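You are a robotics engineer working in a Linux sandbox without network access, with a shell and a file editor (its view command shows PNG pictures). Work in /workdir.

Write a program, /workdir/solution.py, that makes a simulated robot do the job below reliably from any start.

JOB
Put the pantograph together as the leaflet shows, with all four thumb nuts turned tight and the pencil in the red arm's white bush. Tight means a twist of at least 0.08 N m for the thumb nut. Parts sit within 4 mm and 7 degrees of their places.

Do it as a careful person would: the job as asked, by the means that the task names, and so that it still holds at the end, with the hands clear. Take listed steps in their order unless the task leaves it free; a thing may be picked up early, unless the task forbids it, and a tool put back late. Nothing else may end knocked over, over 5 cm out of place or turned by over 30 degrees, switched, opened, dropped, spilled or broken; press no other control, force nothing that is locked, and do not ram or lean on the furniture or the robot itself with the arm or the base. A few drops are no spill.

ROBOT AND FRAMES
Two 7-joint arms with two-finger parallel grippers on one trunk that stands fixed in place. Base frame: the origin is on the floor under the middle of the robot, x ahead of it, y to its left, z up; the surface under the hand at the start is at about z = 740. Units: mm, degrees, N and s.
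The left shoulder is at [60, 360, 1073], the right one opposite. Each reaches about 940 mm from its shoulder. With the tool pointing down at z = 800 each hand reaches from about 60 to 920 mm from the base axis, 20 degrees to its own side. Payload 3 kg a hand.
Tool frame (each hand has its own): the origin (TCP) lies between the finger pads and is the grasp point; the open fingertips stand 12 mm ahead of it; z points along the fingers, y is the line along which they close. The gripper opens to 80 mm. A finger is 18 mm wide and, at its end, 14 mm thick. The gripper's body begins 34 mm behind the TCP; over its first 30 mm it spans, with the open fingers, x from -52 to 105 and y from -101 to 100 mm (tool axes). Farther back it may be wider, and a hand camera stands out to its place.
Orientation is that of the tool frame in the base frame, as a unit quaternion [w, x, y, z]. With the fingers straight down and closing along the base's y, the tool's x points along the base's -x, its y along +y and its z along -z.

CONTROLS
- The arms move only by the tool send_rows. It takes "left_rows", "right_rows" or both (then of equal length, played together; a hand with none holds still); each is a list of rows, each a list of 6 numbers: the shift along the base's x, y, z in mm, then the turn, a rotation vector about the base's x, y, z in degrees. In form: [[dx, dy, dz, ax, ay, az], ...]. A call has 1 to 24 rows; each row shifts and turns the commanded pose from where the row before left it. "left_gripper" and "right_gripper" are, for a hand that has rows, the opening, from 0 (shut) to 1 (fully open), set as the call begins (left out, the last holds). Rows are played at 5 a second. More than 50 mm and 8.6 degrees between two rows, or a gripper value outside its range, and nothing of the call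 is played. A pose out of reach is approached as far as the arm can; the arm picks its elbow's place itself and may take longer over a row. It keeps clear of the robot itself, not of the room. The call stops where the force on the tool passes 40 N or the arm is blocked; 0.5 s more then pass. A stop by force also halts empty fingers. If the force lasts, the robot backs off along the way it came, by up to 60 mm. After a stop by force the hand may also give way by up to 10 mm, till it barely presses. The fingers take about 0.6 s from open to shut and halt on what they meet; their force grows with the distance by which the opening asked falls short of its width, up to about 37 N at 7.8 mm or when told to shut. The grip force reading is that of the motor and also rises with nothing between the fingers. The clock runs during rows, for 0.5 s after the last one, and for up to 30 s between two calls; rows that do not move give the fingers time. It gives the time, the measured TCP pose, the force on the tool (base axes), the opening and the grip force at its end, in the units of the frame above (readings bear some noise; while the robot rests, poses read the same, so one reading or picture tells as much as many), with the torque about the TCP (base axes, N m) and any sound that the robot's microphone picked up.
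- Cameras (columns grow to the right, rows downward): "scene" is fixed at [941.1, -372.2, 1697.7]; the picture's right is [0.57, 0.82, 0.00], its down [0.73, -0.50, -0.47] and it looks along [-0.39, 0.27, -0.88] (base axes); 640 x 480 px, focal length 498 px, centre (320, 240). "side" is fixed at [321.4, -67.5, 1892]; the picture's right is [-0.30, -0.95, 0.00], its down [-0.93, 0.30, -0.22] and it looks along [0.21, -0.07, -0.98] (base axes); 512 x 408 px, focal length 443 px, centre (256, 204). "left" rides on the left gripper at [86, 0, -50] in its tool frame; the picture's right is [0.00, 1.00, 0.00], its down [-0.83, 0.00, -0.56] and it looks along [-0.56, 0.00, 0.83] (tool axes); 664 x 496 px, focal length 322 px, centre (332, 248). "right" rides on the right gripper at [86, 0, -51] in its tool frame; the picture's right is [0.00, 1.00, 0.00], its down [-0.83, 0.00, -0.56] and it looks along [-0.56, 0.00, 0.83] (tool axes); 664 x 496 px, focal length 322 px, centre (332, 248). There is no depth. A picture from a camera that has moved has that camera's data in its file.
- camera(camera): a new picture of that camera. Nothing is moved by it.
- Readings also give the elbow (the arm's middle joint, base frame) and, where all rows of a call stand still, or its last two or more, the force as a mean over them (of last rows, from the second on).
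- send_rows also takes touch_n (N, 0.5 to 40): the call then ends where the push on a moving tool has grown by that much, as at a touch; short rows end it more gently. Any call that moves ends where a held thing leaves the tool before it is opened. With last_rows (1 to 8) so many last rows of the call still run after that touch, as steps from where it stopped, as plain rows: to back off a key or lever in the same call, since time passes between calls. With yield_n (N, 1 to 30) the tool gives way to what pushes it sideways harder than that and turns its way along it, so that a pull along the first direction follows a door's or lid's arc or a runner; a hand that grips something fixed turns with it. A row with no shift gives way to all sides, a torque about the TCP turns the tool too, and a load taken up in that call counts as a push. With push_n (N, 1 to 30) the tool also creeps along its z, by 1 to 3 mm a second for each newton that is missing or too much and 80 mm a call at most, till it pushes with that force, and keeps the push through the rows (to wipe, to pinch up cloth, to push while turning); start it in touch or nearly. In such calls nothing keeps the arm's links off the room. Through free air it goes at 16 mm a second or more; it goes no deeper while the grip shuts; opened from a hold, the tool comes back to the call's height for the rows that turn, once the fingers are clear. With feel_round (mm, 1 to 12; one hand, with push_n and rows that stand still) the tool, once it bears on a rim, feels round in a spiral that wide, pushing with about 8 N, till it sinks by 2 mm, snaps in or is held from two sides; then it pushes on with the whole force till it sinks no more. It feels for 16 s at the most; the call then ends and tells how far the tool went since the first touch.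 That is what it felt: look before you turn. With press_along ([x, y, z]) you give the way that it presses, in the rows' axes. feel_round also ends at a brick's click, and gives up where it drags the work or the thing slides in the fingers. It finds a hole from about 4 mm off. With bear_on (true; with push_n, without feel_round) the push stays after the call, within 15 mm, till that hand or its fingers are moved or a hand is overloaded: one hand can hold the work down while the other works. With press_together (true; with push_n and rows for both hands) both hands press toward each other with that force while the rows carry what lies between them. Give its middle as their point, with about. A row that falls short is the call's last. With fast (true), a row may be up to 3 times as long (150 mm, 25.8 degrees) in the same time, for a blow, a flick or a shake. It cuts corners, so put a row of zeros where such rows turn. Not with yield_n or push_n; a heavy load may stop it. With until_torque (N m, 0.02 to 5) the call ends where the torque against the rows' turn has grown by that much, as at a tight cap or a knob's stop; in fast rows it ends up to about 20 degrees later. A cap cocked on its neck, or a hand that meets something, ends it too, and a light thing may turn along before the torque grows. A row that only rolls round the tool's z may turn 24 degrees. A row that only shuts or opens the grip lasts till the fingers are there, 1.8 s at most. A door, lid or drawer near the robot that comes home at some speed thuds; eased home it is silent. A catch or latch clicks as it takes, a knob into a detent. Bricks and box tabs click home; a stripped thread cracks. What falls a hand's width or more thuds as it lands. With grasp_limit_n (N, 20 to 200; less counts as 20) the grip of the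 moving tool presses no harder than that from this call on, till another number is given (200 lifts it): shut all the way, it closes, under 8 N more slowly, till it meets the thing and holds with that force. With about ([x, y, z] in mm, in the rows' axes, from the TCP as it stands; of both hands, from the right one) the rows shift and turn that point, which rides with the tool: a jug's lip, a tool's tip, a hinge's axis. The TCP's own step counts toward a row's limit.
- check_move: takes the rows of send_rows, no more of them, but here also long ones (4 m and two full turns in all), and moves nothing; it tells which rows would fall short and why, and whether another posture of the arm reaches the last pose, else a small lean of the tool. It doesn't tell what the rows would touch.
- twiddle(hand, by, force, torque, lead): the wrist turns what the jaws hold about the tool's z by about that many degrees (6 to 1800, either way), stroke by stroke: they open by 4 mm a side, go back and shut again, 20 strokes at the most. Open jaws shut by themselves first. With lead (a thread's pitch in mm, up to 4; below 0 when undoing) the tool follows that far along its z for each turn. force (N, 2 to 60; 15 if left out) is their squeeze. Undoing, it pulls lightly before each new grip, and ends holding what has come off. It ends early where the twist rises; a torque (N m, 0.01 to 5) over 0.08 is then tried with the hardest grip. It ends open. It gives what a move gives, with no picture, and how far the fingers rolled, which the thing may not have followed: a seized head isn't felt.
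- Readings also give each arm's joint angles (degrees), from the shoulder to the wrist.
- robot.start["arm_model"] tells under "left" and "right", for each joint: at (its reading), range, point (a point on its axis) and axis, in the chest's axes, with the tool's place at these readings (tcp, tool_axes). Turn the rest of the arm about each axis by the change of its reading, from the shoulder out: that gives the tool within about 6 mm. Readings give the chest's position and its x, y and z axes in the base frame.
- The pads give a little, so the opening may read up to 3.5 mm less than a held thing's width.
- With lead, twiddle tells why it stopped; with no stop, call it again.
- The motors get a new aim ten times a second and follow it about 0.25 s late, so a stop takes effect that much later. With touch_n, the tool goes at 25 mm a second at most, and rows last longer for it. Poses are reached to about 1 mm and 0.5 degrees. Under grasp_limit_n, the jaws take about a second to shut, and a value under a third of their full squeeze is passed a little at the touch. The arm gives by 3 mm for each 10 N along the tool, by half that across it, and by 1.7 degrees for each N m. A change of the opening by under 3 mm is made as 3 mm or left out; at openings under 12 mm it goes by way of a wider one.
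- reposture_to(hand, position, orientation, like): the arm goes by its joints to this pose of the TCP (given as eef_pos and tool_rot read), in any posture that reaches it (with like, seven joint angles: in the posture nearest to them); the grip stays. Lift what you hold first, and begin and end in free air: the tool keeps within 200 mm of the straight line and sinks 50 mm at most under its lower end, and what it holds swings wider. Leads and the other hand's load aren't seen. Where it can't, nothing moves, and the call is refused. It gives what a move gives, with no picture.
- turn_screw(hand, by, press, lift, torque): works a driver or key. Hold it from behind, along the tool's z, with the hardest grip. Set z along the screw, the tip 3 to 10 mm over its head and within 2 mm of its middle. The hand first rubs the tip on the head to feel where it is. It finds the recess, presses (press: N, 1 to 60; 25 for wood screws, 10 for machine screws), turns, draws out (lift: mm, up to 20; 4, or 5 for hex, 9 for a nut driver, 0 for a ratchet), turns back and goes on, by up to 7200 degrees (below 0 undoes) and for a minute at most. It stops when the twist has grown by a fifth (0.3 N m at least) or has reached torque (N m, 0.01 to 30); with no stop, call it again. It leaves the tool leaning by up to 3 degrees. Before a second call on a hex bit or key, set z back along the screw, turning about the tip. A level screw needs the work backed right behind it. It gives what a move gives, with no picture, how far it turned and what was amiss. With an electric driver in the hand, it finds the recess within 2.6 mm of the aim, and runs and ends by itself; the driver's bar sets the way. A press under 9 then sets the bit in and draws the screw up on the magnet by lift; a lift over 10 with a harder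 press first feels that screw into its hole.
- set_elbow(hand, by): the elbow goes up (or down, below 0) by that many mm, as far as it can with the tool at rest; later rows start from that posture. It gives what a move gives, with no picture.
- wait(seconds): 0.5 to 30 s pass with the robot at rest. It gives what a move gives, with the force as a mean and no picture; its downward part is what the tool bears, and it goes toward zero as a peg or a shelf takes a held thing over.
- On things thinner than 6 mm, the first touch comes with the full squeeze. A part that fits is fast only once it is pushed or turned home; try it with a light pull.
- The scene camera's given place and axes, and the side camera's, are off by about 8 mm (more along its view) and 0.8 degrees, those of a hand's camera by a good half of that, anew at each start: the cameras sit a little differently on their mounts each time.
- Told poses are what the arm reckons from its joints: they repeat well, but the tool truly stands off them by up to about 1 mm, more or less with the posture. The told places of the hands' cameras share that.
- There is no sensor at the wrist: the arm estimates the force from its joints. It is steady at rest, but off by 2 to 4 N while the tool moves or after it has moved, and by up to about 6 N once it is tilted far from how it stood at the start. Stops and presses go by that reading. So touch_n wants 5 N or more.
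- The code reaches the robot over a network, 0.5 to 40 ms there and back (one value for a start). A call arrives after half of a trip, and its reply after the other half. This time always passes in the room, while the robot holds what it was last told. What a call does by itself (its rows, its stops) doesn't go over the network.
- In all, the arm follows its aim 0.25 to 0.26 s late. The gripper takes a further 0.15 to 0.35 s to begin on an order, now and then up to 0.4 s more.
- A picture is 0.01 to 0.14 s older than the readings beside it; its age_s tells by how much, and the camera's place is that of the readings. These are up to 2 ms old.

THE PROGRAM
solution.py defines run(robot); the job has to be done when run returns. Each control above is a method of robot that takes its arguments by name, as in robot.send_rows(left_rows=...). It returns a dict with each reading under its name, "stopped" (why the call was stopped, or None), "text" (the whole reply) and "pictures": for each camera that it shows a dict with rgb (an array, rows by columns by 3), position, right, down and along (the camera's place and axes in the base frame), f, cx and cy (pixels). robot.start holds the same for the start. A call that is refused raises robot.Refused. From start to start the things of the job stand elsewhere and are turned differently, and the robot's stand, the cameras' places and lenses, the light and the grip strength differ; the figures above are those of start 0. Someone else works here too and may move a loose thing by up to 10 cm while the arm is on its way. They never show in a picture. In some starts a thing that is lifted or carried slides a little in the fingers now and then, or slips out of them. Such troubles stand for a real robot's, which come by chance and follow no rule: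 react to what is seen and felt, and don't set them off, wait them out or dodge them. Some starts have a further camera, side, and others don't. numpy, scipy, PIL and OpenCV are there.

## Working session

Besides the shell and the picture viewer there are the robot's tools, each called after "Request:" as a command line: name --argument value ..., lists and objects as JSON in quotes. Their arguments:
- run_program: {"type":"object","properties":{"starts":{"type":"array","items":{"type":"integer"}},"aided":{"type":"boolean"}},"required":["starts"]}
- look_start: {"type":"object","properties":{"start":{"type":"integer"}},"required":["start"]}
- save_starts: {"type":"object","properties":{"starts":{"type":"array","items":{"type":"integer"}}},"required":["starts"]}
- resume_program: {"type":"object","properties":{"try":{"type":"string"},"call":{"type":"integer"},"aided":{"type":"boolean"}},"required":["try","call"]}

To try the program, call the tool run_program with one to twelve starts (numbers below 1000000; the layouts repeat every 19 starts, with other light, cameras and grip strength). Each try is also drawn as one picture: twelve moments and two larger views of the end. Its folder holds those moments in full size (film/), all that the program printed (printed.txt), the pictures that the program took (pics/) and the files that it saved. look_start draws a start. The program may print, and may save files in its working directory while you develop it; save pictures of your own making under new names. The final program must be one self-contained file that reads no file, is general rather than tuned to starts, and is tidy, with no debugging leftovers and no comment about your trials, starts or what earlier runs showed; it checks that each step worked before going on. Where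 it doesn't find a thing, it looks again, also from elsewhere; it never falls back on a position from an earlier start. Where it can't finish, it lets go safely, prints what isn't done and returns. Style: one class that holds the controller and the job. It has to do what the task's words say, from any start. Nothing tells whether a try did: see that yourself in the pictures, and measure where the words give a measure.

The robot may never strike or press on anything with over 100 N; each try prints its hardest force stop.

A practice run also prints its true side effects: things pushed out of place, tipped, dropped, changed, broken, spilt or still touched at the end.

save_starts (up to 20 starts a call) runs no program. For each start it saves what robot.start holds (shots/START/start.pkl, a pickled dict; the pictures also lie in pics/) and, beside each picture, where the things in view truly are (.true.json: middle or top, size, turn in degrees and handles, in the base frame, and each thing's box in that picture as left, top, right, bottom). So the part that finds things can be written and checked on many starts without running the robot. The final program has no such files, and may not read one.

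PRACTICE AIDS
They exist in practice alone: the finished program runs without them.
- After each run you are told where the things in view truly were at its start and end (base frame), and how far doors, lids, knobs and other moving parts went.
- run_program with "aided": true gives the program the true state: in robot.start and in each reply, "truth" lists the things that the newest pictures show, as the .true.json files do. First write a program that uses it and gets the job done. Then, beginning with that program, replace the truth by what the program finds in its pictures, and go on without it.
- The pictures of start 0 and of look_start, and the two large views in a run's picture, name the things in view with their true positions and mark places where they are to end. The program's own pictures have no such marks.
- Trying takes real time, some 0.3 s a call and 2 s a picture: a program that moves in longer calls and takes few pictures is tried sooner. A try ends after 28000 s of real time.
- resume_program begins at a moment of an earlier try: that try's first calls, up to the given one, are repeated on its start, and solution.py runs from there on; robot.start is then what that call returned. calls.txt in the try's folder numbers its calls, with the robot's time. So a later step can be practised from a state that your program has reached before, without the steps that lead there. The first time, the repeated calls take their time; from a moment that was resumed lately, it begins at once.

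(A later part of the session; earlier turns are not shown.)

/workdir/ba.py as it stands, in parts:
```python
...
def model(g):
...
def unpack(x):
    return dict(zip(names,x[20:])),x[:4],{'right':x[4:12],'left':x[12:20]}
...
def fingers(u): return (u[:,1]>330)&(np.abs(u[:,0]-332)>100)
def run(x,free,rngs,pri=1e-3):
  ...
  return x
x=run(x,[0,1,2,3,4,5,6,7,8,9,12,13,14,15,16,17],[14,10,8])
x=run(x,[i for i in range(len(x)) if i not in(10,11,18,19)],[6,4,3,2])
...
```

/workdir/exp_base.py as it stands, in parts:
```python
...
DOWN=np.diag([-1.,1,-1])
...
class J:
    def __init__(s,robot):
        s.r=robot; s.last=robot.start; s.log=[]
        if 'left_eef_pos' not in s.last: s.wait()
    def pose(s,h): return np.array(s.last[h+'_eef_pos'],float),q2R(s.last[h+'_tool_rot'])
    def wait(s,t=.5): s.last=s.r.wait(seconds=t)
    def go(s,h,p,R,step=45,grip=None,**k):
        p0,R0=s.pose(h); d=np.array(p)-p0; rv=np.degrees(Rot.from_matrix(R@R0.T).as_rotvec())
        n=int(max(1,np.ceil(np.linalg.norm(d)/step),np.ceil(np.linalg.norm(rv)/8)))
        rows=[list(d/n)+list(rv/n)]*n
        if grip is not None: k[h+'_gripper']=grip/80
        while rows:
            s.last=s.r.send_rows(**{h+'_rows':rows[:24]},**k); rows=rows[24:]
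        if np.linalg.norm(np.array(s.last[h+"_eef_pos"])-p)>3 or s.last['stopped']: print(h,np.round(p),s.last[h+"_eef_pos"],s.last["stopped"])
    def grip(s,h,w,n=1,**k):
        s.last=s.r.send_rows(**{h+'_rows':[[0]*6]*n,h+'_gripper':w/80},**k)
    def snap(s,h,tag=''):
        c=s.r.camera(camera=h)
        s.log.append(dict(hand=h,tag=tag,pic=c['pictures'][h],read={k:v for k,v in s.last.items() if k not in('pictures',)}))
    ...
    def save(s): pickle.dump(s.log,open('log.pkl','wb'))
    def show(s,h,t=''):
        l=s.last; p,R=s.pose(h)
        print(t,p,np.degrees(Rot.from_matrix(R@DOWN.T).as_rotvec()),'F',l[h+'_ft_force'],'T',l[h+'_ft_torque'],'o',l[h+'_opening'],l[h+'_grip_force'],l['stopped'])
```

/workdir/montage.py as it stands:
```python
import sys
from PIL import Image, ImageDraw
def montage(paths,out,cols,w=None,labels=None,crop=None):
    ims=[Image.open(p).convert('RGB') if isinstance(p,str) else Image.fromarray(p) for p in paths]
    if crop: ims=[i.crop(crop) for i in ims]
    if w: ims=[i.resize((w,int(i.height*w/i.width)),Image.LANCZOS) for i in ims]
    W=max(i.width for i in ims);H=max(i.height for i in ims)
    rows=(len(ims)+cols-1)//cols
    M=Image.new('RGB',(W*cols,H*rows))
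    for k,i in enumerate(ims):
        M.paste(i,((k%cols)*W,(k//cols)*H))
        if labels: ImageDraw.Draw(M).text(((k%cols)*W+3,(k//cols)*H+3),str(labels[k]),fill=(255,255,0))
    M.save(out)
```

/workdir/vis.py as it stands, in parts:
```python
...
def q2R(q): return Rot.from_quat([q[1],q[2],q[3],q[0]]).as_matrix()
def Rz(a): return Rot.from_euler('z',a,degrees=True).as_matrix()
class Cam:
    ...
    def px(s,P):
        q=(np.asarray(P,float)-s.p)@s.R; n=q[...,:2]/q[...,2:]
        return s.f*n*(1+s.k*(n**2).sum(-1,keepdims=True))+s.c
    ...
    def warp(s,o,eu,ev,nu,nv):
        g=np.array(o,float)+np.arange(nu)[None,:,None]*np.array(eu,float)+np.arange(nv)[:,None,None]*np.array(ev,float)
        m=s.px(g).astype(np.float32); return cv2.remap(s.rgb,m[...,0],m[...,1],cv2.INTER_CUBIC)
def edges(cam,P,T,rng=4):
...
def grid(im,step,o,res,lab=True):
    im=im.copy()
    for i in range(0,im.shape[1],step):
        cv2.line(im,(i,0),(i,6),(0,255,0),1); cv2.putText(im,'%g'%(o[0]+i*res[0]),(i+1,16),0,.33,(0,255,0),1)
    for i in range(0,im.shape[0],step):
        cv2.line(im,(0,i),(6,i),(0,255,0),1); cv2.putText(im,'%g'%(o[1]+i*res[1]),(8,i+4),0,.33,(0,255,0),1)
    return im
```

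```bash
cd /workdir; cat > ba2.py <<'E'
from vis import *
import sys
src=open('ba.py').read().split('x=run(x,[0')[0]; exec(src)
x=pickle.load(open('ba.pkl','rb'))
AM=pickle.load(open('shots/0/start.pkl','rb'))['arm_model']
def fk(h,q):
    m=AM[h]; R=np.eye(3); t=np.array([0,0,1073.]); ax=[];pt=[]
    for a,p,q0,qi in zip(m['axis'],m['point'],m['at'],q):
        a=np.array(a)/np.linalg.norm(a); p=np.array(p); ax.append(R@a); pt.append(R@p+t)
        Ri=Rot.from_rotvec(a*np.radians(qi-q0)).as_matrix(); t=t+R@(p-Ri@p); R=R@Ri
    return np.array(ax),np.array(pt),R@m['tcp']+t
def cam_of(l,c,dq=None,dp=None):
    cam=Cam(l['pic'],c)
    if dq is not None:
        ax,pt=l['fk'][:2]; d=np.radians(dq)[:,None]
        cam.p=cam.p+(d*np.cross(ax,cam.p-pt)).sum(0); cam.R=Rot.from_rotvec((d*ax).sum(0)).as_matrix()@cam.R
    if dp is not None:
        cam.p=cam.p+dp[:3]; cam.R=Rot.from_rotvec(np.radians(dp[3:])).as_matrix()@cam.R
    return cam
for l in V: l['fk']=fk(l['hand'],l['read'][l['hand']+'_joint angles'])
print('fk err',[np.round(np.linalg.norm(l['fk'][2]-l['read'][l['hand']+'_eef_pos']),1).item() for l in V])
n0=len(x)
for mode in ('joint','view'):
  y=np.r_[x,np.zeros(14 if mode=='joint' else 6*len(V))]
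  def cams(y):
    g,b,c=unpack(y[:n0]); e=y[n0:]
    if mode=='joint': return [cam_of(l,c[l['hand']],dq=e[:7] if l['hand']=='right' else e[7:]) for l in V]
    return [cam_of(l,c[l['hand']],dp=e[6*i:6*i+6]) for i,l in enumerate(V)]
  for rng in (4,3,2):
    g,b,c=unpack(y[:n0]); P,T=model(g); Pw=P@Rz(b[3]).T+b[:3]; Tw=T@Rz(b[3]).T
    M=[]
    for cam in cams(y):
        m,n,ok=edges(cam,Pw,Tw,rng); M.append((m,n,ok&~fingers(m)))
    def res(y,split=False):
        g,b,c=unpack(y[:n0]); P,T=model(g); Pw=P@Rz(b[3]).T+b[:3]
        r=[((cam.px(Pw[ok])-m[ok])*n[ok]).sum(1) for cam,(m,n,ok) in zip(cams(y),M)]
        e=y[n0:]
        pri=e/.1*.2 if mode=='joint' else e/np.tile([.5]*3+[.1]*3,len(V))*.2
        return r if split else np.concatenate(r+[pri,y[[10,11,18,19]]*30])
    y=least_squares(res,y,loss='cauchy',f_scale=rng/6,max_nfev=15).x
  print(mode,'med',[round(float(np.median(np.abs(r))),2) for r in res(y,True)])
  g,b,c=unpack(y[:n0]); print(b,c,{k:round(float(v),2) for k,v in g.items()})
  print(y[n0:].reshape(-1,7 if mode=='joint' else 6))
  pickle.dump(y[:n0],open('ba_%s.pkl'%mode,'wb'))
E
python3 ba2.py runs/004_start0/log.pkl
```

```text
fk err [0.4, 1.1, 0.9, 0.7, 0.6, 0.8, 0.9, 0.7, 0.9, 0.4, 0.6, 0.6, 0.7, 0.4, 0.8, 0.8, 0.6, 1.2]
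joint med [0.14, 0.25, 0.1, 0.25, 0.24, 0.17, 0.1, 0.11, 0.23, 0.1, 0.15, 0.15, 0.11, 0.12, 0.13, 0.08, 0.14, 0.11]
[513.99 -19.7  754.42  -0.12] {'right': array([ 1.23,  1.5 , -4.2 , -0.22,  0.38, -0.22, -0.  ,  0.01]), 'left': array([ 1.68,  3.67,  1.52,  0.24,  0.08,  0.58, -0.  , -0.  ])} {'a': 73.27, 'b': 74.79, 'w': 8.32, 'vl': 184.47, 'vr': -184.44, 'uf': 166.57, 'pu': -15.91, 'pv0': -177.66, 'pv1': -5.85, 'su0': -106.77, 'su1': -32.85, 'sv0': 7.46, 'sv1': 112.32, 'pz': 0.52}
[[-0.06  0.09 -0.05 -0.08  0.02  0.05  0.02]
 [ 0.01 -0.04 -0.02 -0.01  0.01  0.06  0.  ]]
view med [0.12, 0.1, 0.08, 0.08, 0.08, 0.06, 0.07, 0.1, 0.1, 0.08, 0.15, 0.05, 0.06, 0.09, 0.06, 0.05, 0.1, 0.09]
[513.51 -19.25 754.02  -0.04] {'right': array([ 1.06,  1.28, -3.68, -0.21,  0.34, -0.17,  0.  ,  0.  ]), 'left': array([ 1.93,  3.29,  1.1 ,  0.24,  0.16,  0.5 , -0.  , -0.  ])} {'a': 73.39, 'b': 74.89, 'w': 8.32, 'vl': 184.73, 'vr': -184.63, 'uf': 166.86, 'pu': -15.9, 'pv0': -177.81, 'pv1': -5.87, 'su0': -106.94, 'su1': -32.86, 'sv0': 7.45, 'sv1': 112.45, 'pz': 0.51}
[[ 0.04  0.06  0.02 -0.01  0.04 -0.01]
 [ 0.35 -0.23 -0.05 -0.    0.03 -0.  ]
 [-0.09 -0.4   0.05  0.03  0.02 -0.01]
 [ 0.39  0.18 -0.11 -0.02  0.05  0.  ]
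 [ 0.43 -0.22 -0.04 -0.    0.   -0.  ]
 [ 0.43  0.07 -0.16 -0.01 -0.02  0.  ]
 [-0.14 -0.27  0.11  0.03 -0.02  0.01]
 [-0.01 -0.12  0.02 -0.02  0.01 -0.  ]
 [-0.09 -0.88  0.02  0.05  0.05  0.01]
 [ 0.05  0.09  0.01  0.02  0.    0.01]
 [-0.01  0.09 -0.15  0.03 -0.02 -0.01]
 [ 0.14  0.63  0.16  0.01 -0.05  0.01]
 [-0.31 -0.05  0.01  0.03  0.03 -0.01]
 [-0.06  0.08 -0.1   0.   -0.01  0.01]
 [-0.58 -0.02  0.08  0.02  0.01 -0.  ]
 [-0.17  0.34 -0.05  0.03 -0.08  0.02]
 [ 0.09  0.2   0.01  0.03  0.01 -0.01]
 [-0.68  0.17  0.17  0.08  0.02 -0.  ]]
```

```bash
cd /workdir; python3 -c "
import json,glob,collections
S=collections.defaultdict(set)
for f in glob.glob('shots/*/pics/*.true.json'):
    for t in json.load(open(f))['things']: S[t['name']].add((tuple(t['size']),tuple(t['foot_top_z'])))
for k,v in S.items(): print(k,v)
"
cat > meas.py <<'E'
from vis import *
from montage import montage
L=pickle.load(open('runs/004_start0/log.pkl','rb')); x=pickle.load(open('ba_view.pkl','rb')); C={'right':x[4:12],'left':x[12:20]}
def cam(i): return Cam(L[i]['pic'],C[L[i]['hand']])
def side(i,xy,z1=795,hw=20,h=60,res=.125):
    c=cam(i); d=np.r_[np.array(xy)-c.p[:2],0]; d/=np.linalg.norm(d); e=np.cross(d,[0,0,1])
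    im=c.warp(np.r_[xy,z1]-e*hw,e*res,[0,0,-res],int(2*hw/res),int(h/res))
    im=(255*(im/255.)**.6).astype(np.uint8)
    return grid(im,40,(-hw,z1),(res,-res))
def top(i,xy,z,hw=20,res=.125,hh=None):
    hh=hh or hw
    im=cam(i).warp([xy[0]-hh,xy[1]-hw,z],[0,res,0],[res,0,0],int(2*hw/res),int(2*hh/res))
    im=(255*(im/255.)**.6).astype(np.uint8)
    return grid(im,40,(-hw,-hh),(res,res))
if __name__=='__main__':
  montage([side(16,(475,-250)),side(17,(475,-250)),side(41,(513.6,130.6),805),side(42,(513.6,130.6),805),side(44,(553,-129)),side(45,(553,-129))],'view/m.png',6)
E
python3 meas.py
```

```text
joint stud {((16.0, 16.0, 46.0), (740.0, 786.0)), ((16.0, 16.0, 46.0), (740.0, 756.0))}
long plain arm {((232.0, 18.0, 7.0), (755.0, 762.0))}
short arm {((127.0, 18.0, 7.0), (755.0, 762.0))}
long red arm {((232.0, 18.0, 7.0), (755.0, 762.0))}
weighted pencil {((16.0, 16.0, 60.0), (737.0, 759.0)), ((16.0, 16.0, 60.0), (738.0, 757.0)), ((16.0, 16.0, 60.0), (739.0, 757.0))}
thumb nut {((25.0, 24.0, 14.0), (740.0, 754.0))}
stud holder {((144.0, 94.0, 32.0), (740.0, 772.0))}
leaflet {((420.0, 193.0, 265.0), (740.0, 1005.0))}
arm rest {((176.0, 90.0, 15.0), (740.0, 755.0))}
```

View /workdir/view/m.png

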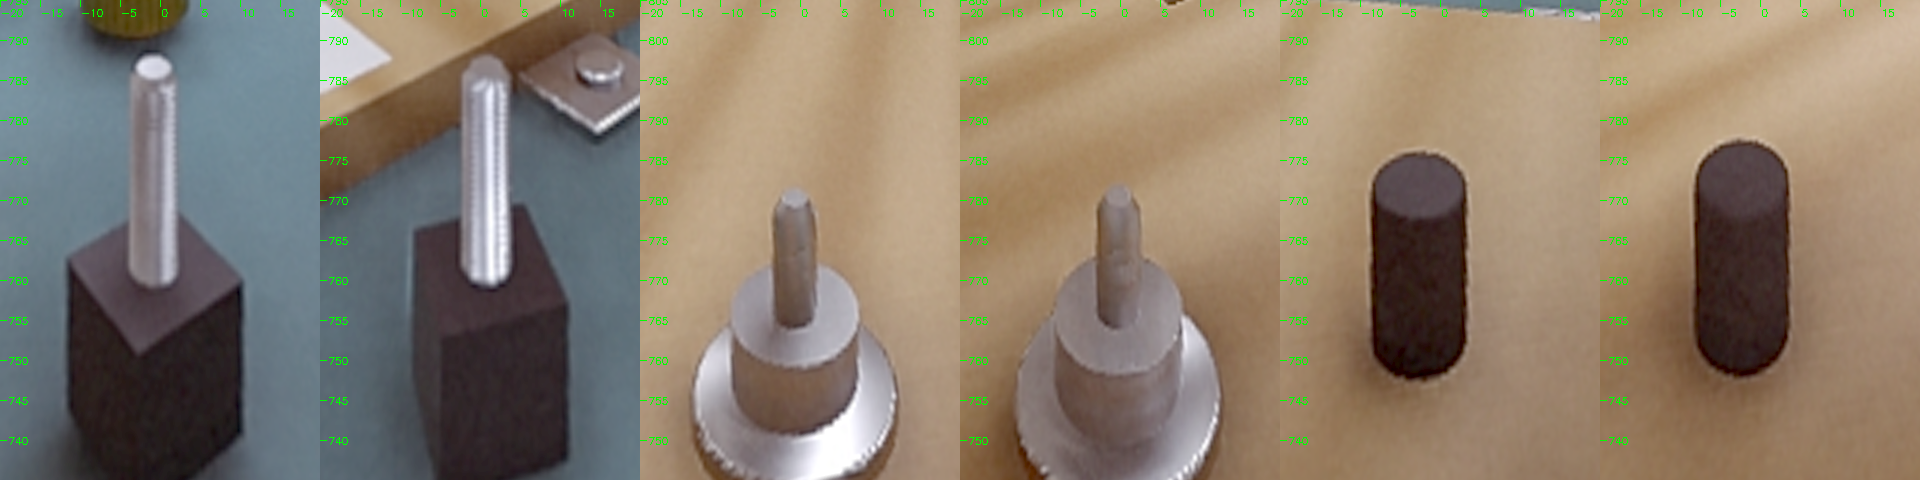

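```bash
cd /workdir; cat > m2.py <<'E'
from meas import *
def along(i,xy,z,yaw,hl,hw,res=.125):
    e=Rz(yaw)[:,0]; n=Rz(yaw+90)[:,0]
    im=cam(i).warp(np.r_[xy,z]-e*hl-n*hw,e*res,n*res,int(2*hl/res),int(2*hw/res))
    return grid((255*(im/255.)**.6).astype(np.uint8),40,(-hl,-hw),(res,res))
A=np.hstack([along(24,(698,-79),748,-63,40,15),along(25,(698,-79),748,-63,40,15),along(18,(480,-430),754,0,15,15),along(46,(635,285.5),762,0,15,15)])
B=along(46,(531,375),762,-1,120,12,.14)
Cc=np.hstack([side(22,(635,-383),790,20,50),side(23,(635,-383),790,20,50),top(21,(613,-345),752,80,.25,50)])
W=max(a.shape[1] for a in(A,B,Cc))
Image.fromarray(np.vstack([np.pad(a,((0,0),(0,W-a.shape[1]),(0,0))) for a in (A,B,Cc)])).save('view/m.png')
E
python3 m2.py
```

```text
(no output)
```

View /workdir/view/m.png

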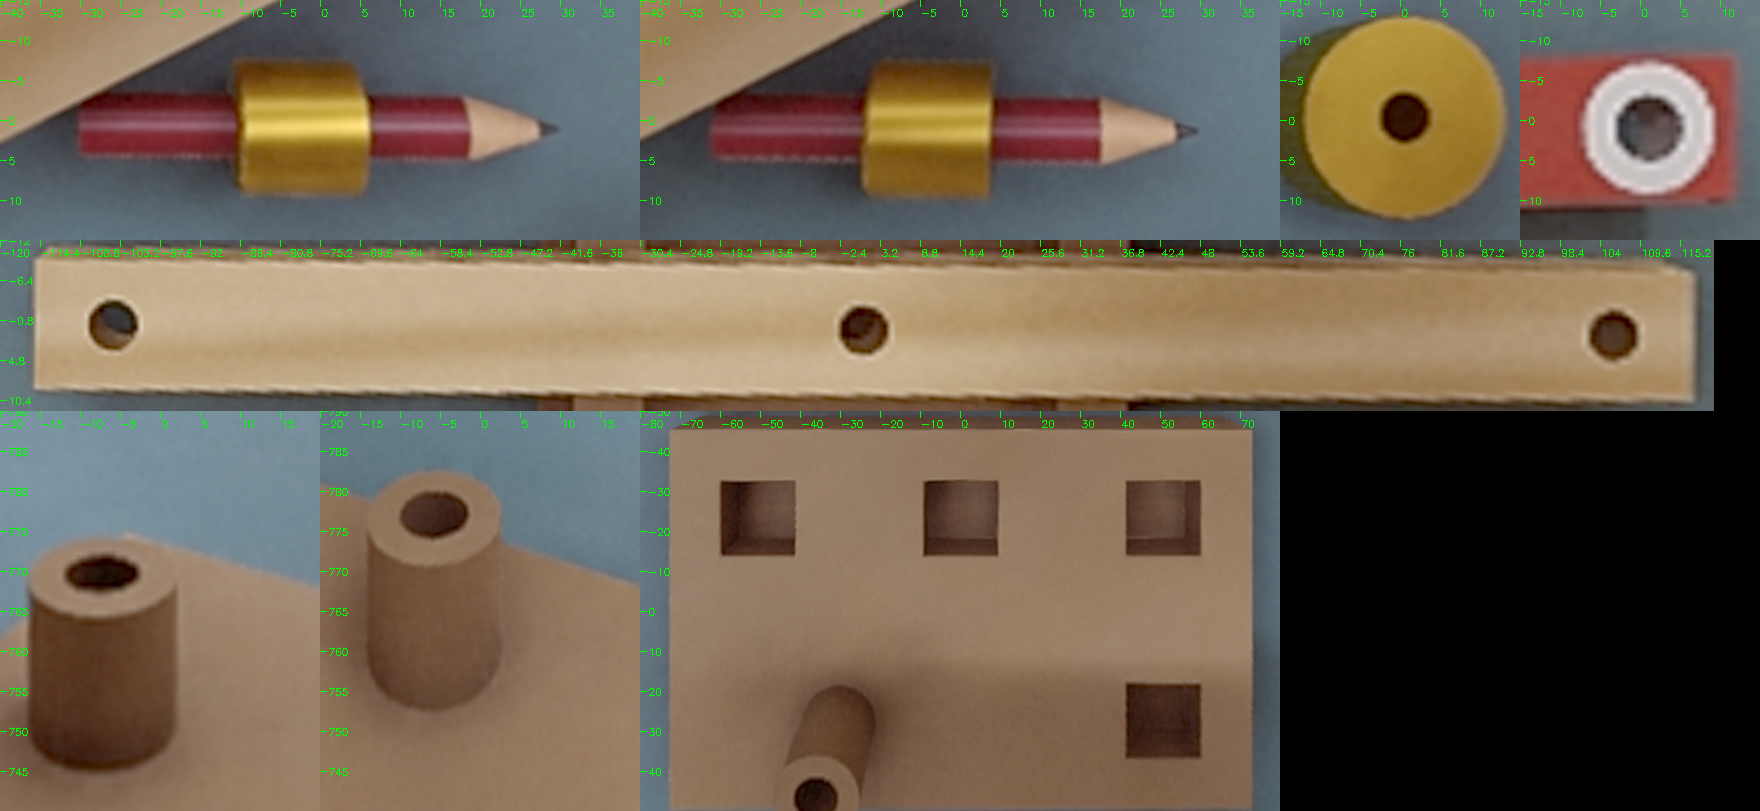

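```bash
cd /workdir; python3 -c "
from meas import *
np.set_printoptions(precision=3)
for h in('right','left'):
    M=[];Q=[]
    for l in L:
        if l['hand']!=h: continue
        c=Cam(l['pic']);R=q2R(l['read'][h+'_tool_rot']);p=np.array(l['read'][h+'_eef_pos'])
        M.append(R.T@(c.p-p));Q.append(Rot.from_matrix(R.T@c.R).as_rotvec(degrees=True))
    print(h,np.mean(M,0),np.std(M,0),np.mean(Q,0),np.std(Q,0),Rot.from_rotvec(np.mean(Q,0),degrees=True).as_matrix().T)
"
cat exp_base.py > solution.py; cat >> solution.py <<'E'
def run(robot):
    j=J(robot); h='right'; r=robot
    j.go('left',[450,400,1000],DOWN)
    R=Rz(-24)@DOWN
    j.go(h,[475,-250,820],R,grip=40); j.show(h,'a'); j.wait(); j.show(h,'b')
    for d in ([.3,0,0,0,0,0],[.3,0,0,0,0,0],[-.6,0,0,0,0,0],[0,.3,0,0,0,.2],[0,0,-.3,0,0,.2],[0,0,0,0,0,0],[0,0,0,0,0,0]):
        j.last=r.send_rows(right_rows=[d]); j.show(h,str(d))
    j.go(h,[475,-250,764],R,step=15); j.go(h,[475,-250,764],R); j.show(h,'down'); j.snap(h,'pre')
    j.grip(h,0); j.show(h,'grip'); j.snap(h,'gripped')
    j.go(h,[475,-250,800],R,step=15); j.show(h,'up')
    j.go(h,[513.6,-19.4-30,800],DOWN); j.snap(h,'held')
    j.go(h,[513.6,-19.4-30,783],DOWN,step=8); j.go(h,[513.6,-19.4-30,783],DOWN)
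    j.last=r.send_rows(right_rows=[[0,0,-1,0,0,0]]*12,touch_n=5); j.show(h,'touch board'); print(j.last['text'][:200])
    for dx,dy in [(0,0),(.5,0),(1,0),(-.5,0),(-1,0),(0,.5),(0,1),(0,-.5),(0,-1)]:
        p=j.pose(h)[0]; j.go(h,[p[0],p[1],782],DOWN,step=5)
        j.go(h,[513.6+dx,-19.4+dy,781],DOWN,step=8); j.go(h,[513.6+dx,-19.4+dy,781],DOWN); j.show(h,'over')
        if dx==dy==0: j.snap(h,'over')
        j.last=r.send_rows(right_rows=[[0,0,-1,0,0,0]]*16,touch_n=6); j.show(h,'  touch %g %g'%(dx,dy))
    p=j.pose(h)[0]; j.go(h,[p[0],p[1],782],DOWN,step=5)
    j.go(h,[513.6+2,-19.4+1,780],DOWN,step=8)
    j.last=r.send_rows(right_rows=[[0]*6]*3,push_n=8,feel_round=4); j.show(h,'feel'); print(j.last['text'][:400], j.last['time_s']); j.snap(h,'in')
    j.save()
E
```

```text
right [ 86.521   0.523 -50.476] [0.384 0.319 0.217] [-26.729 -26.847  87.092] [0.036 0.061 0.042] [[-0.001  1.     0.001]
 [-0.827  0.    -0.562]
 [-0.562 -0.001  0.827]]
left [ 85.337   0.378 -50.471] [0.358 0.536 0.19 ] [-26.75  -26.821  87.077] [0.043 0.058 0.049] [[-0.     1.     0.001]
 [-0.827  0.    -0.562]
 [-0.562 -0.001  0.827]]
```

Request:
run_program --starts '[0]'

```text
start 0: the program ran to its end; ended at 69 s after 62 calls; force stops 0; side effects: pg stud c is still touched; picture: runs/005_start0/film.png
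truly, at the start (base frame, mm): joint stud middle [747.0, -437.0, 763.0], turned -176.0 degrees; joint stud middle [628.0, -220.0, 763.0], turned -92.0 degrees; joint stud middle [475.0, -250.0, 763.0], turned -24.0 degrees; joint stud middle [383.0, -255.0, 763.0], turned -25.0 degrees; long plain arm middle [531.0, 375.0, 758.0], turned -1.0 degrees; short arm middle [531.0, 331.0, 758.0], turned -1.0 degrees; short arm middle [530.0, 243.0, 758.0], turned -1.0 degrees; long red arm middle [530.0, 287.0, 758.0], turned -1.0 degrees; weighted pencil middle [698.0, -79.0, 748.0], turned -153.0 degrees; thumb nut middle [417.0, -407.0, 747.0], turned 141.0 degrees; thumb nut middle [480.0, -430.0, 747.0], turned 163.0 degrees; thumb nut middle [524.0, -328.0, 747.0], turned -147.0 degrees; thumb nut middle [695.0, -278.0, 747.0], turned -57.0 degrees; stud holder middle [613.0, -345.0, 756.0], turned -90.0 degrees; leaflet middle [869.0, -76.0, 873.0], turned -91.0 degrees; arm rest middle [530.0, 309.0, 747.0], turned -91.0 degrees
truly, at the end (base frame, mm): joint stud middle [747.0, -437.0, 763.0], turned -176.0 degrees; joint stud middle [628.0, -220.0, 763.0], turned -92.0 degrees; joint stud middle [513.0, -20.0, 768.0], turned 0.0 degrees; joint stud middle [383.0, -255.0, 763.0], turned -25.0 degrees; long plain arm middle [531.0, 375.0, 758.0], turned -1.0 degrees; short arm middle [531.0, 331.0, 758.0], turned -1.0 degrees; short arm middle [530.0, 243.0, 758.0], turned -1.0 degrees; long red arm middle [530.0, 287.0, 758.0], turned -1.0 degrees; weighted pencil middle [698.0, -79.0, 748.0], turned -153.0 degrees; thumb nut middle [417.0, -407.0, 747.0], turned 141.0 degrees; thumb nut middle [480.0, -430.0, 747.0], turned 163.0 degrees; thumb nut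 middle [524.0, -328.0, 747.0], turned -147.0 degrees; thumb nut middle [695.0, -278.0, 747.0], turned -57.0 degrees; arm rest middle [530.0, 309.0, 747.0], turned -91.0 degrees; stud holder middle [613.0, -345.0, 756.0], turned -90.0 degrees; leaflet middle [869.0, -76.0, 873.0], turned -91.0 degrees
far along as the tool got
over [512.8 -19.1 780.7] [-0.34  0.11  0.23] F [1.8, -1.2, 1.3] T [0.14, 0.16, 0.04] o 15.1 36.8 None
  touch -1 0 [512.2 -19.2 769.2] [-0.23  0.11  0.23] F [1.3, -0.9, 0.8] T [0.18, 0.2, 0.09] o 15.1 37.3 stopped in row 16 (right hand): the force on the tool changed by as much as was asked; the commanded pose now lies on the row's line, as far along as the tool got
over [513.1 -18.2 781.2] [-0.23  0.11  0.23] F [2.2, -1.0, -0.2] T [0.06, 0.27, -0.04] o 15.1 36.7 None
  touch 0 0.5 [512.8 -18.3 777.3] [-0.23  0.11  0.23] F [1.0, -0.3, 1.4] T [-0.02, 0.22, 0.04] o 15.1 37.0 stopped in row 7 (right hand): the force on the tool changed by as much as was asked; the commanded pose now lies on the row's line, as far along as the tool got
over [514.1 -17.8 780.7] [0.46 0.23 0.23] F [1.2, -1.3, 1.2] T [0.11, 0.1, -0.1] o 15.1 36.6 None
  touch 0 1 [514.6 -17.6 778.4] [0.46 0.23 0.23] F [0.6, -0.2, 1.4] T [-0.09, 0.05, 0.0] o 15.1 37.4 stopped in row 7 (right hand): the force on the tool changed by as much as was asked; the commanded pose now lies on the row's line, as far along as the tool got
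over [514.3 -19.8 781.3] [ 0.23 -0.23  0.11] F [1.5, -0.9, 0.5] T [-0.01, 0.29, -0.02] o 15.1 37.1 None
  touch 0 -0.5 [514.7 -19.7 778.3] [ 0.23 -0.23  0.23] F [1.5, -0.6, 1.7] T [0.04, 0.18, -0.01] o 15.1 36.9 stopped in row 7 (right hand): the force on the tool changed by as much as was asked; the commanded pose now lies on the row's line, as far along as the tool got
over [513.7 -20.3 781.8] [ 0.   -0.11  0.  ] F [1.2, -0.7, 1.6] T [0.03, 0.05, -0.11] o 15.1 36.2 None
  touch 0 -1 [513.9 -20.  778. ] [ 0.   -0.11  0.  ] F [1.1, -1.6, 1.0] T [0.2, 0.09, -0.01] o 15.1 36.7 stopped in row 8 (right hand): the force on the tool changed by as much as was asked; the commanded pose now lies on the row's line, as far along as the tool got
feel [511.6 -18.9 769.1] [0.11 0.11 0.34] F [1.6, -0.8, 1.7] T [0.13, 0.23, -0.04] o 15.1 36.9 stopped in row 3 (right hand): it sank and bears again, or is held from two sides; the commanded pose is now the measured one
time_s: 68.8
left_eef_pos: [450.4, 398.7, 1000.3]
left_tool_rot: [0.0, 0.0, 1.0, 0.0]
left_ft_force: [-1.1, -0.1, 0.6]
left_mean force: [-1.23, -0.46, 0.48]
left_ft_torque: [-0.05, -0.09, -0.05]
left_opening: 79.9
left_grip_force: 0.1
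left_joint angles: [9.0, -22.2, -14.8, 152.5, -7.4, 49.3, 0.0]
left_elbow: [17.8, 388.0, 1396.0]
right_eef_pos: [511.6, -18.9, 769.1]
right_tool_rot: [-0.001, -0.003 68.8
```

```bash
cd /workdir; sed 's/stopped in row \([0-9]*\).*/STOP\1/' runs/005_start0/printed.txt | head -25 | cut -c1-150; python3 -c "
from montage import *
import pickle,numpy as np
L=pickle.load(open('runs/005_start0/log.pkl','rb'))
montage([l['pic']['rgb'] for l in L],'view/m.png',5,400,crop=(232,296,432,496))
"
```

```text
a [ 474.7 -249.5  819.9] [ -0.23   0.   -24.13] F [1.1, -0.1, 0.6] T [0.03, 0.03, 0.08] o 40.0 0.1 None
b [ 475.  -249.9  819.8] [ -0.12   0.   -23.9 ] F [1.8, -1.2, 0.4] T [0.15, 0.11, 0.08] o 40.0 0.0 None
[0.3, 0, 0, 0, 0, 0] [ 475.  -249.9  819.8] [ -0.12   0.   -23.9 ] F [1.9, -1.2, 0.3] T [0.15, 0.12, 0.08] o 40.0 0.2 None
[0.3, 0, 0, 0, 0, 0] [ 475.5 -250.4  819.8] [ -0.12   0.   -24.01] F [1.4, -0.5, 0.3] T [0.04, 0.04, 0.04] o 40.0 0.1 None
[-0.6, 0, 0, 0, 0, 0] [ 475.1 -249.8  819.8] [ -0.12   0.   -24.01] F [2.0, -1.3, -0.3] T [0.13, 0.07, 0.02] o 40.0 0.1 None
[0, 0.3, 0, 0, 0, 0.2] [ 475.1 -249.9  819.8] [ -0.12   0.   -24.01] F [1.9, -1.2, -0.2] T [0.12, 0.06, 0.02] o 40.0 0.1 None
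[0, 0, -0.3, 0, 0, 0.2] [ 475.1 -249.9  819.8] [ -0.12   0.   -23.54] F [2.2, -1.0, 0.2] T [0.11, 0.09, 0.03] o 40.0 0.1 None
[0, 0, 0, 0, 0, 0] [ 475.1 -249.8  819.8] [ -0.12   0.   -23.43] F [2.1, -1.0, 0.2] T [0.1, 0.09, 0.03] o 40.0 0.0 None
[0, 0, 0, 0, 0, 0] [ 475.1 -249.9  819.8] [ -0.12   0.   -23.54] F [2.2, -1.0, 0.3] T [0.11, 0.1, 0.03] o 40.0 0.0 None
down [ 474.7 -250.1  763.8] [  0.35  -0.12 -23.9 ] F [1.6, -1.3, 1.0] T [0.12, 0.13, -0.03] o 40.0 0.1 None
grip [ 474.6 -250.2  763.8] [  0.35  -0.12 -23.9 ] F [1.9, -1.5, 1.4] T [0.14, 0.17, -0.03] o 15.1 37.0 None
up [ 474.4 -250.1  800.2] [ -0.12   0.   -23.9 ] F [0.6, 0.0, 0.5] T [-0.08, 0.12, -0.07] o 15.1 36.2 None
touch board [513.7 -50.1 778.3] [-0.11  0.11  0.23] F [1.5, -0.6, 1.9] T [0.01, 0.13, -0.04] o 15.1 37.4 STOP9
time_s: 21.4
left_eef_pos: [450.4, 398.7, 1000.3]
left_tool_rot: [0.0, 0.0, 1.0, 0.0]
left_ft_force: [-0.5, -0.3, 0.9]
left_ft_torque: [0.08, -0.03, -0.13]
left_opening: 79.9
left_grip_force: 0.1
left
over [513.6 -19.1 781.4] [-0.11  0.11 -0.34] F [0.5, -1.0, 0.9] T [0.06, -0.08, 0.02] o 15.1 37.0 None
  touch 0 0 [514.2 -19.2 778.4] [-0.11  0.11 -0.34] F [1.3, -1.4, -0.4] T [0.07, 0.07, 0.0] o 15.1 37.0 STOP7
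over [514.6 -19.8 781.2] [ 0.   -0.23  0.23] F [1.3, -1.2, 0.7] T [0.04, 0.16, -0.06] o 15.1 37.7 None
  touch 0.5 0 [514.6 -19.9 778.2] [ 0.   -0.23  0.34] F [2.6, -0.6, 1.1] T [0.07, 0.32, -0.04] o 15.1 36.8 STOP5
```

View /workdir/view/m.png

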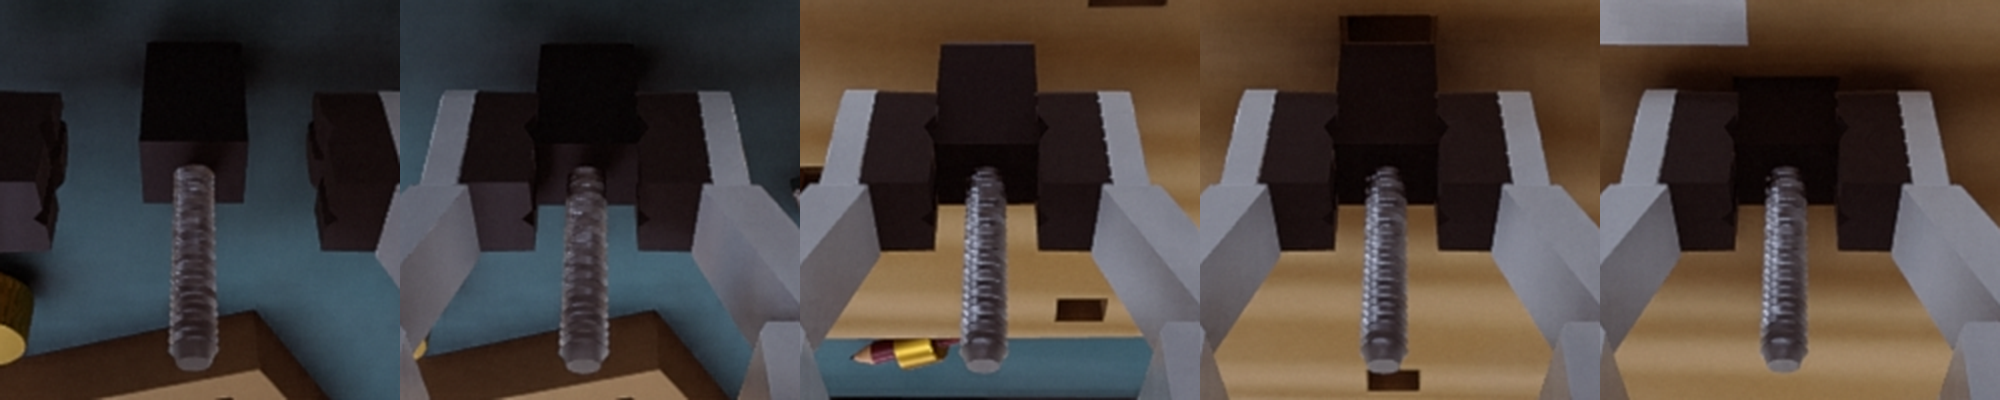

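```bash
cd /workdir; cat > ba3.py <<'E'
from vis import *
L=pickle.load(open('runs/004_start0/log.pkl','rb'))
M=np.array([[0,1,0],[-0.827,0,-0.562],[-0.562,0,0.827]]).T
for l in L:
    h=l['hand'];R=q2R(l['read'][h+'_tool_rot']);p=np.array(l['read'][h+'_eef_pos'])
    c=Cam(l['pic']); Rc=c.R@M.T
    if l['tag'] in('board','fing'): print(h[0],l['tag'],Rc.T@(c.p-p),c.p-p-Rc@[86,0,-50.5],l['pic']['age_s'])
    l['pic']['position']=p+Rc@[86,0,-50.5]
pickle.dump(L,open('log_tool.pkl','wb'))
E
python3 ba3.py | head -28; python3 ba.py log_tool.pkl | head -4 | tail -2 | cut -c1-300
```

```text
r board [ 86.45   0.44 -50.52] [-0.47  0.44  0.03] 0.048
r board [ 86.77   0.56 -50.28] [-0.8   0.56 -0.21] 0.034
r board [ 86.05   0.6  -50.29] [-0.5   0.33 -0.2 ] 0.039
r board [ 86.65  -0.11 -50.51] [-0.51  0.44  0.02] 0.023
r board [ 86.73   0.52 -50.35] [-0.73  0.53  0.19] 0.041
r board [ 86.93  -0.21 -50.36] [-0.84  0.43  0.28] 0.019
r board [ 86.12   0.31 -50.54] [-0.28  0.17  0.11] 0.037
r board [ 86.58   0.5  -50.51] [-0.58  0.5  -0.13] 0.022
r board [ 85.5    0.48 -50.52] [-0.48  0.48  0.03] 0.049
r fing [ 86.78   0.63 -50.26] [-0.8   0.63 -0.22] 0.033
r fing [ 86.78   0.63 -50.26] [-0.8   0.63 -0.22] 0.028
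r fing [ 86.78   0.63 -50.26] [-0.8   0.63 -0.22] 0.047
r fing [ 86.78   0.63 -50.26] [-0.8   0.63 -0.22] 0.022
r fing [ 86.78   0.63 -50.26] [-0.8   0.63 -0.22] 0.051
l board [ 85.01   0.35 -50.47] [ 0.97  0.35 -0.02] 0.025
l board [ 85.4    0.25 -50.47] [ 0.58  0.25 -0.02] 0.034
l board [ 85.23  -0.76 -50.04] [ 1.06  0.09 -0.45] 0.052
l board [ 85.65   0.95 -50.63] [0.94 0.36 0.14] 0.036
l board [ 85.26   0.13 -50.65] [ 0.72  0.13 -0.16] 0.021
l board [ 85.2    0.87 -50.82] [ 1.21  0.13 -0.04] 0.039
l board [ 85.13  -0.53 -50.84] [ 1.05  0.18 -0.04] 0.023
l board [ 85.19   0.27 -50.35] [0.8  0.27 0.06] 0.041
l board [ 86.11   0.92 -50.48] [ 0.92  0.13 -0.01] 0.026
l fing [ 84.99   0.24 -50.33] [ 0.99  0.23 -0.16] 0.042
l fing [ 84.99   0.24 -50.33] [ 0.99  0.23 -0.16] 0.038
l fing [ 84.99   0.23 -50.33] [ 0.99  0.23 -0.16] 0.023
l fing [ 84.99   0.24 -50.33] [ 0.99  0.24 -0.16] 0.052
l fing [ 84.99   0.23 -50.33] [ 0.99  0.23 -0.16] 0.037
med [0.15, 0.21, 0.3, 0.23, 0.12, 0.14, 0.09, 0.15, 0.78, 0.25, 0.14, 0.63, 0.17, 0.22, 0.16, 0.86, 0.2, 0.29]
[513.45 -19.55 754.3   -0.11] {'right': array([ 1.16,  0.75, -3.96, -0.23,  0.31, -0.1 ,  0.  ,  0.  ]), 'left': array([2.09, 3.64, 1.41, 0.19, 0.13, 0.58, 0.  , 0.  ])} {'a': 73.33, 'b': 74.84, 'w': 8.31, 'vl': 184.57, 'vr': -184.41, 'uf': 166.75, 'pu': -15.89, 'pv0': -177.67, 'pv1': -5.86, 'su0': 
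```

```bash
cd /workdir
sed -i "s/l\[h+'_grip_force'\],l\['stopped'\])/l[h+'_grip_force'],'t',l['time_s'],(l['stopped'] or '')[:130].replace('stopped in ','').replace('the force on the tool changed by as much as was asked; the commanded pose now lies on the row','TOUCH'))/" exp_base.py
cat exp_base.py > solution.py; cat >> solution.py <<'E'
T=np.array([513.4,-19.5]); A=T+[73.5,75]; C=T+[73.5,-75]; B=T+[147,0]; P=T+[0,150]; E=T+[0,-150]
def run(robot):
    j=J(robot); h='right'; r=robot
    j.go('left',[450,400,1000],DOWN)
    for (x,y,yaw),pk in zip([(747,-437,4),(628,-220,-2),(475,-250,-24),(383,-255,-25)],(B,A,C,T)):
        R=Rz(yaw)@DOWN
        j.go(h,[x,y,850],R,grip=32); j.go(h,[x,y,800],R); j.go(h,[x,y,764],R,step=15)
        j.grip(h,0); j.go(h,[x,y,850],R,step=25)
        j.go(h,[*pk,850],DOWN); j.go(h,[*pk,782],DOWN,step=20); j.go(h,[*pk,780],DOWN); j.show(h,'over')
        j.last=r.send_rows(right_rows=[[0]*6]*3,push_n=8,feel_round=3); j.show(h,' feel')
        j.grip(h,30); j.go(h,[*pk,850],DOWN,step=25)
    j.go(h,[450,-400,1000],DOWN)
    h='left'
    for (x,y),a,b,z,off in [((531,375),P,B,766,52.5),((530,243),T,C,766,0),((530,287),B,E,773,-52.5),((531,331),T,A,773,0)]:
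        R=Rz(-1)@DOWN
        g=np.array([x,y])+Rz(-1)[:2,0]*off
        j.go(h,[*g,850],R,grip=28); j.go(h,[*g,790],R); j.go(h,[*g,763],R,step=15); j.snap(h,'pre')
        j.grip(h,0); j.show(h,'grip'); j.go(h,[*g,850],R,step=25)
        d=(b-a)/np.linalg.norm(b-a); yaw=np.degrees(np.arctan2(d[1],d[0])); R=Rz(yaw)@DOWN; c=(a+b)/2+d*off
        j.go(h,[*c,850],R); j.go(h,[*c,802],R,step=20); j.wait(); j.go(h,[*c,801],R); j.show(h,'over'); j.snap(h,'over')
        j.last=r.send_rows(left_rows=[[0,0,-1.5,0,0,0]]*22,touch_n=6); j.show(h,' touch')
        if j.pose(h)[0][2]>z+10:
            j.last=r.send_rows(left_rows=[[0]*6]*3,push_n=8,feel_round=3); j.show(h,' feel')
        j.snap(h,'down')
        j.grip(h,30); j.go(h,[*c,850],R,step=25)
    j.snap(h,'end')
    j.go(h,[450,400,1000],DOWN)
    j.save()
E
```

```text
(no output)
```

Request:
run_program --starts '[0]'

```text
start 0: the program ran to its end; ended at 160 s after 108 calls; force stops 0; side effects: none; picture: runs/006_start0/film.png
truly, at the start (base frame, mm): joint stud middle [747.0, -437.0, 763.0], turned -176.0 degrees; joint stud middle [628.0, -220.0, 763.0], turned -92.0 degrees; joint stud middle [475.0, -250.0, 763.0], turned -24.0 degrees; joint stud middle [383.0, -255.0, 763.0], turned -25.0 degrees; long plain arm middle [531.0, 375.0, 758.0], turned -1.0 degrees; short arm middle [531.0, 331.0, 758.0], turned -1.0 degrees; short arm middle [530.0, 243.0, 758.0], turned -1.0 degrees; long red arm middle [530.0, 287.0, 758.0], turned -1.0 degrees; weighted pencil middle [698.0, -79.0, 748.0], turned -153.0 degrees; thumb nut middle [417.0, -407.0, 747.0], turned 141.0 degrees; thumb nut middle [480.0, -430.0, 747.0], turned 163.0 degrees; thumb nut middle [524.0, -328.0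, 747.0], turned -147.0 degrees; thumb nut middle [695.0, -278.0, 747.0], turned -57.0 degrees; stud holder middle [613.0, -345.0, 756.0], turned -90.0 degrees; leaflet middle [869.0, -76.0, 873.0], turned -91.0 degrees; arm rest middle [530.0, 309.0, 747.0], turned -91.0 degrees
truly, at the end (base frame, mm): joint stud middle [660.0, -20.0, 768.0], turned 180.0 degrees; joint stud middle [586.0, 55.0, 768.0], turned -90.0 degrees; joint stud middle [587.0, -95.0, 768.0], turned 0.0 degrees; joint stud middle [513.0, -20.0, 768.0], turned 0.0 degrees; long plain arm middle [588.0, 55.0, 770.0], turned -45.0 degrees; short arm middle [550.0, 18.0, 777.0], turned 46.0 degrees; short arm middle [550.0, -57.0, 769.0], turned -46.0 degrees; long red arm middle [587.0, -95.0, 777.0], turned -134.0 degrees; weighted pencil middle [698.0, -79.0, 748.0], turned -153.0 degrees; thumb nut middle [417.0, -407.0, 747.0], turned 141.0 degrees; thumb nut middle [480.0, -430.0, 747.0], turned 163.0 degrees; thumb nut middle [524.0, -328.0, 747.0], turned -147.0 degrees; thumb nut middle [695.0, -278.0, 747.0], turned -57.0 degrees; arm rest middle [530.0, 309.0, 747.0], turned -91.0 degrees; stud holder middle [613.0, -345.0, 756.0], turned -90.0 degrees
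d pose is now the measured one
right [ 628 -220  764] [628.2, -220.2, 767.0] None
over [586.2  55.6 780. ] [0.23 0.23 0.  ] F [1.7, -1.5, 0.2] T [-0.07, 0.19, 0.12] o 15.1 36.6 t 32.4 
 feel [586.4  55.2 772.2] [ 0.92 -0.23  0.69] F [0.7, -1.1, 1.3] T [0.09, 0.1, 0.1] o 15.1 37.2 t 39.0 row 3 (right hand): it sank and bears again, or is held from two sides; the commanded pose is now the measured one
over [586.7 -94.3 779.5] [ 0.   -0.11 -0.23] F [1.3, -0.3, 0.9] T [-0.06, 0.18, 0.15] o 15.1 37.4 t 51.9 
 feel [585.6 -94.8 768.6] [ 0.34 -0.57  0.57] F [1.6, 0.5, 1.8] T [-0.01, 0.13, 0.04] o 15.1 36.8 t 59.4 row 3 (right hand): it sank and bears again, or is held from two sides; the commanded pose is now the measured one
over [513.3 -19.7 779.8] [ 0.11 -0.23  0.11] F [2.5, -1.1, 1.2] T [0.08, 0.34, 0.1] o 15.1 36.9 t 74.0 
 feel [511.6 -19.4 768.8] [ 0.   -0.23  0.  ] F [2.2, -0.1, 0.8] T [0.01, 0.33, 0.2] o 15.1 37.6 t 78.4 row 3 (right hand): it sank and bears again, or is held from two sides; the commanded pose is now the measured one
grip [583.5 374.5 763.3] [-0.11  0.11 -0.92] F [-1.3, -0.7, 1.0] T [0.14, -0.04, -0.18] o 17.0 35.9 t 87.7 
over [622.8  17.8 801.1] [ -0.35  -0.12 -45.54] F [-1.7, -0.3, -0.3] T [-0.02, -0.08, -0.05] o 17.0 37.1 t 93.9 
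 touch [623.8  17.9 774.5] [ -0.35   0.   -45.54] F [-0.6, -0.4, 2.1] T [0.11, 0.27, -0.11] o 17.0 37.0 t 98.6 row 21 (left hand): TOUCH's lin
grip [530.  242.8 762.3] [ 0.   -0.23 -0.69] F [-1.4, 0.0, 1.1] T [0.14, -0.07, -0.06] o 17.0 37.0 t 105.7 
over [549.8 -56.7 801.2] [  0.    -0.24 -45.8 ] F [-1.7, 1.0, 0.8] T [-0.14, -0.1, -0.04] o 17.0 36.8 t 112.2 
 touch [550.4 -56.5 773.3] [  0.12  -0.24 -45.8 ] F [-0.8, -0.2, 1.2] T [0.15, -0.09, 0.11] o 17.0 37.2 t 117.2 row 22 (left hand): TOUCH's lin
grip [477.7 288.  762.6] [ 0.    0.   -1.26] F [-0.7, 0.4, 0.1] T [0.0, -0.08, 0.14] o 17.0 37.1 t 124.4 
over [624.2 -57.  801.8] [  -0.15    0.15 -134.35] F [-1.1, -1.0, 1.6] T [0.07, -0.18, -0.14] o 17.0 37.1 t 132.4 
 touch [623.6 -56.9 780.6] [  -0.15    0.15 -134.35] F [-0.3, -0.2, 1.7] T [0.06, -0.03, 0.07] o 17.0 37.2 t 136.5 row 18 (left hand): TOUCH's lin
grip [531.2 331.1 762.3] [ 0.23  0.11 -1.26] F [-1.3, -0.9, 2.0] T [0.13, -0.07, 0.19] o 17.0 36.9 t 145.3 
over [550.   18.7 801.2] [ 0.12 -0.12 45.9 ] F [-1.5, -0.1, 1.0] T [0.08, -0.31, 0.12] o 17.0 37.0 t 151.6 
 touch [550.5  17.9 780.4] [ 0.   0.  45.9] F [-2.5, 1.1, 0.9] T [-0.25, -0.24, 0.0] o 17.0 37.3 t 155.5 row 17 (left hand): TOUCH's lin
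```

```bash
cd /workdir
tail -2 runs/006_start0/calls.txt
cat exp_base.py > solution.py; cat >> solution.py <<'E'
T=np.array([513.4,-19.5]); A=T+[73.5,75]; C=T+[73.5,-75]; B=T+[147,0]; P=T+[0,150]; E=T+[0,-150]
def head(j): return j.last['text'].split('time_s')[0][:300].replace('\n',' ')+' | '+' '.join(l for l in j.last['text'].split('\n')[1:] if not l.startswith(('left_','right_','chest','right joints','left joints','time_s')))[:300]
def run(robot):
    j=J(robot); h='right'; r=robot
    for k,((x,y),pk) in enumerate(zip([(417,-407),(480,-430)],(C,T))):
        R=DOWN
        j.go(h,[x,y,850],R,grip=40); j.go(h,[x,y,800],R); j.go(h,[x,y,755],R,step=15); j.snap(h,'pre')
        j.grip(h,0); j.show(h,'grip'); j.go(h,[x,y,850],R,step=25)
        j.go(h,[*pk,850],DOWN); j.go(h,[*pk,812],DOWN,step=20); j.go(h,[*pk,810],DOWN); j.show(h,'over'); j.snap(h,'over')
        if k==0: j.last=r.send_rows(right_rows=[[0,0,-1,0,0,0]]*12,touch_n=5); j.show(h,' touch')
        else: j.last=r.send_rows(right_rows=[[0]*6]*3,push_n=6,feel_round=2); j.show(h,' feel'); print(head(j))
        j.snap(h,'on')
        for i in range(4):
            j.last=r.twiddle(hand=h,by=1500,lead=1,torque=.15); j.show(h,' tw'); print(head(j),[k for k in j.last if not k.startswith(('left','right'))] if i==0 else ''); j.snap(h,'tw')
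        j.grip(h,40); j.go(h,[*pk,850],DOWN,step=25)
    j.save()
E
```

```text
107 157.8 s camera
108 160.3 s send_rows
```

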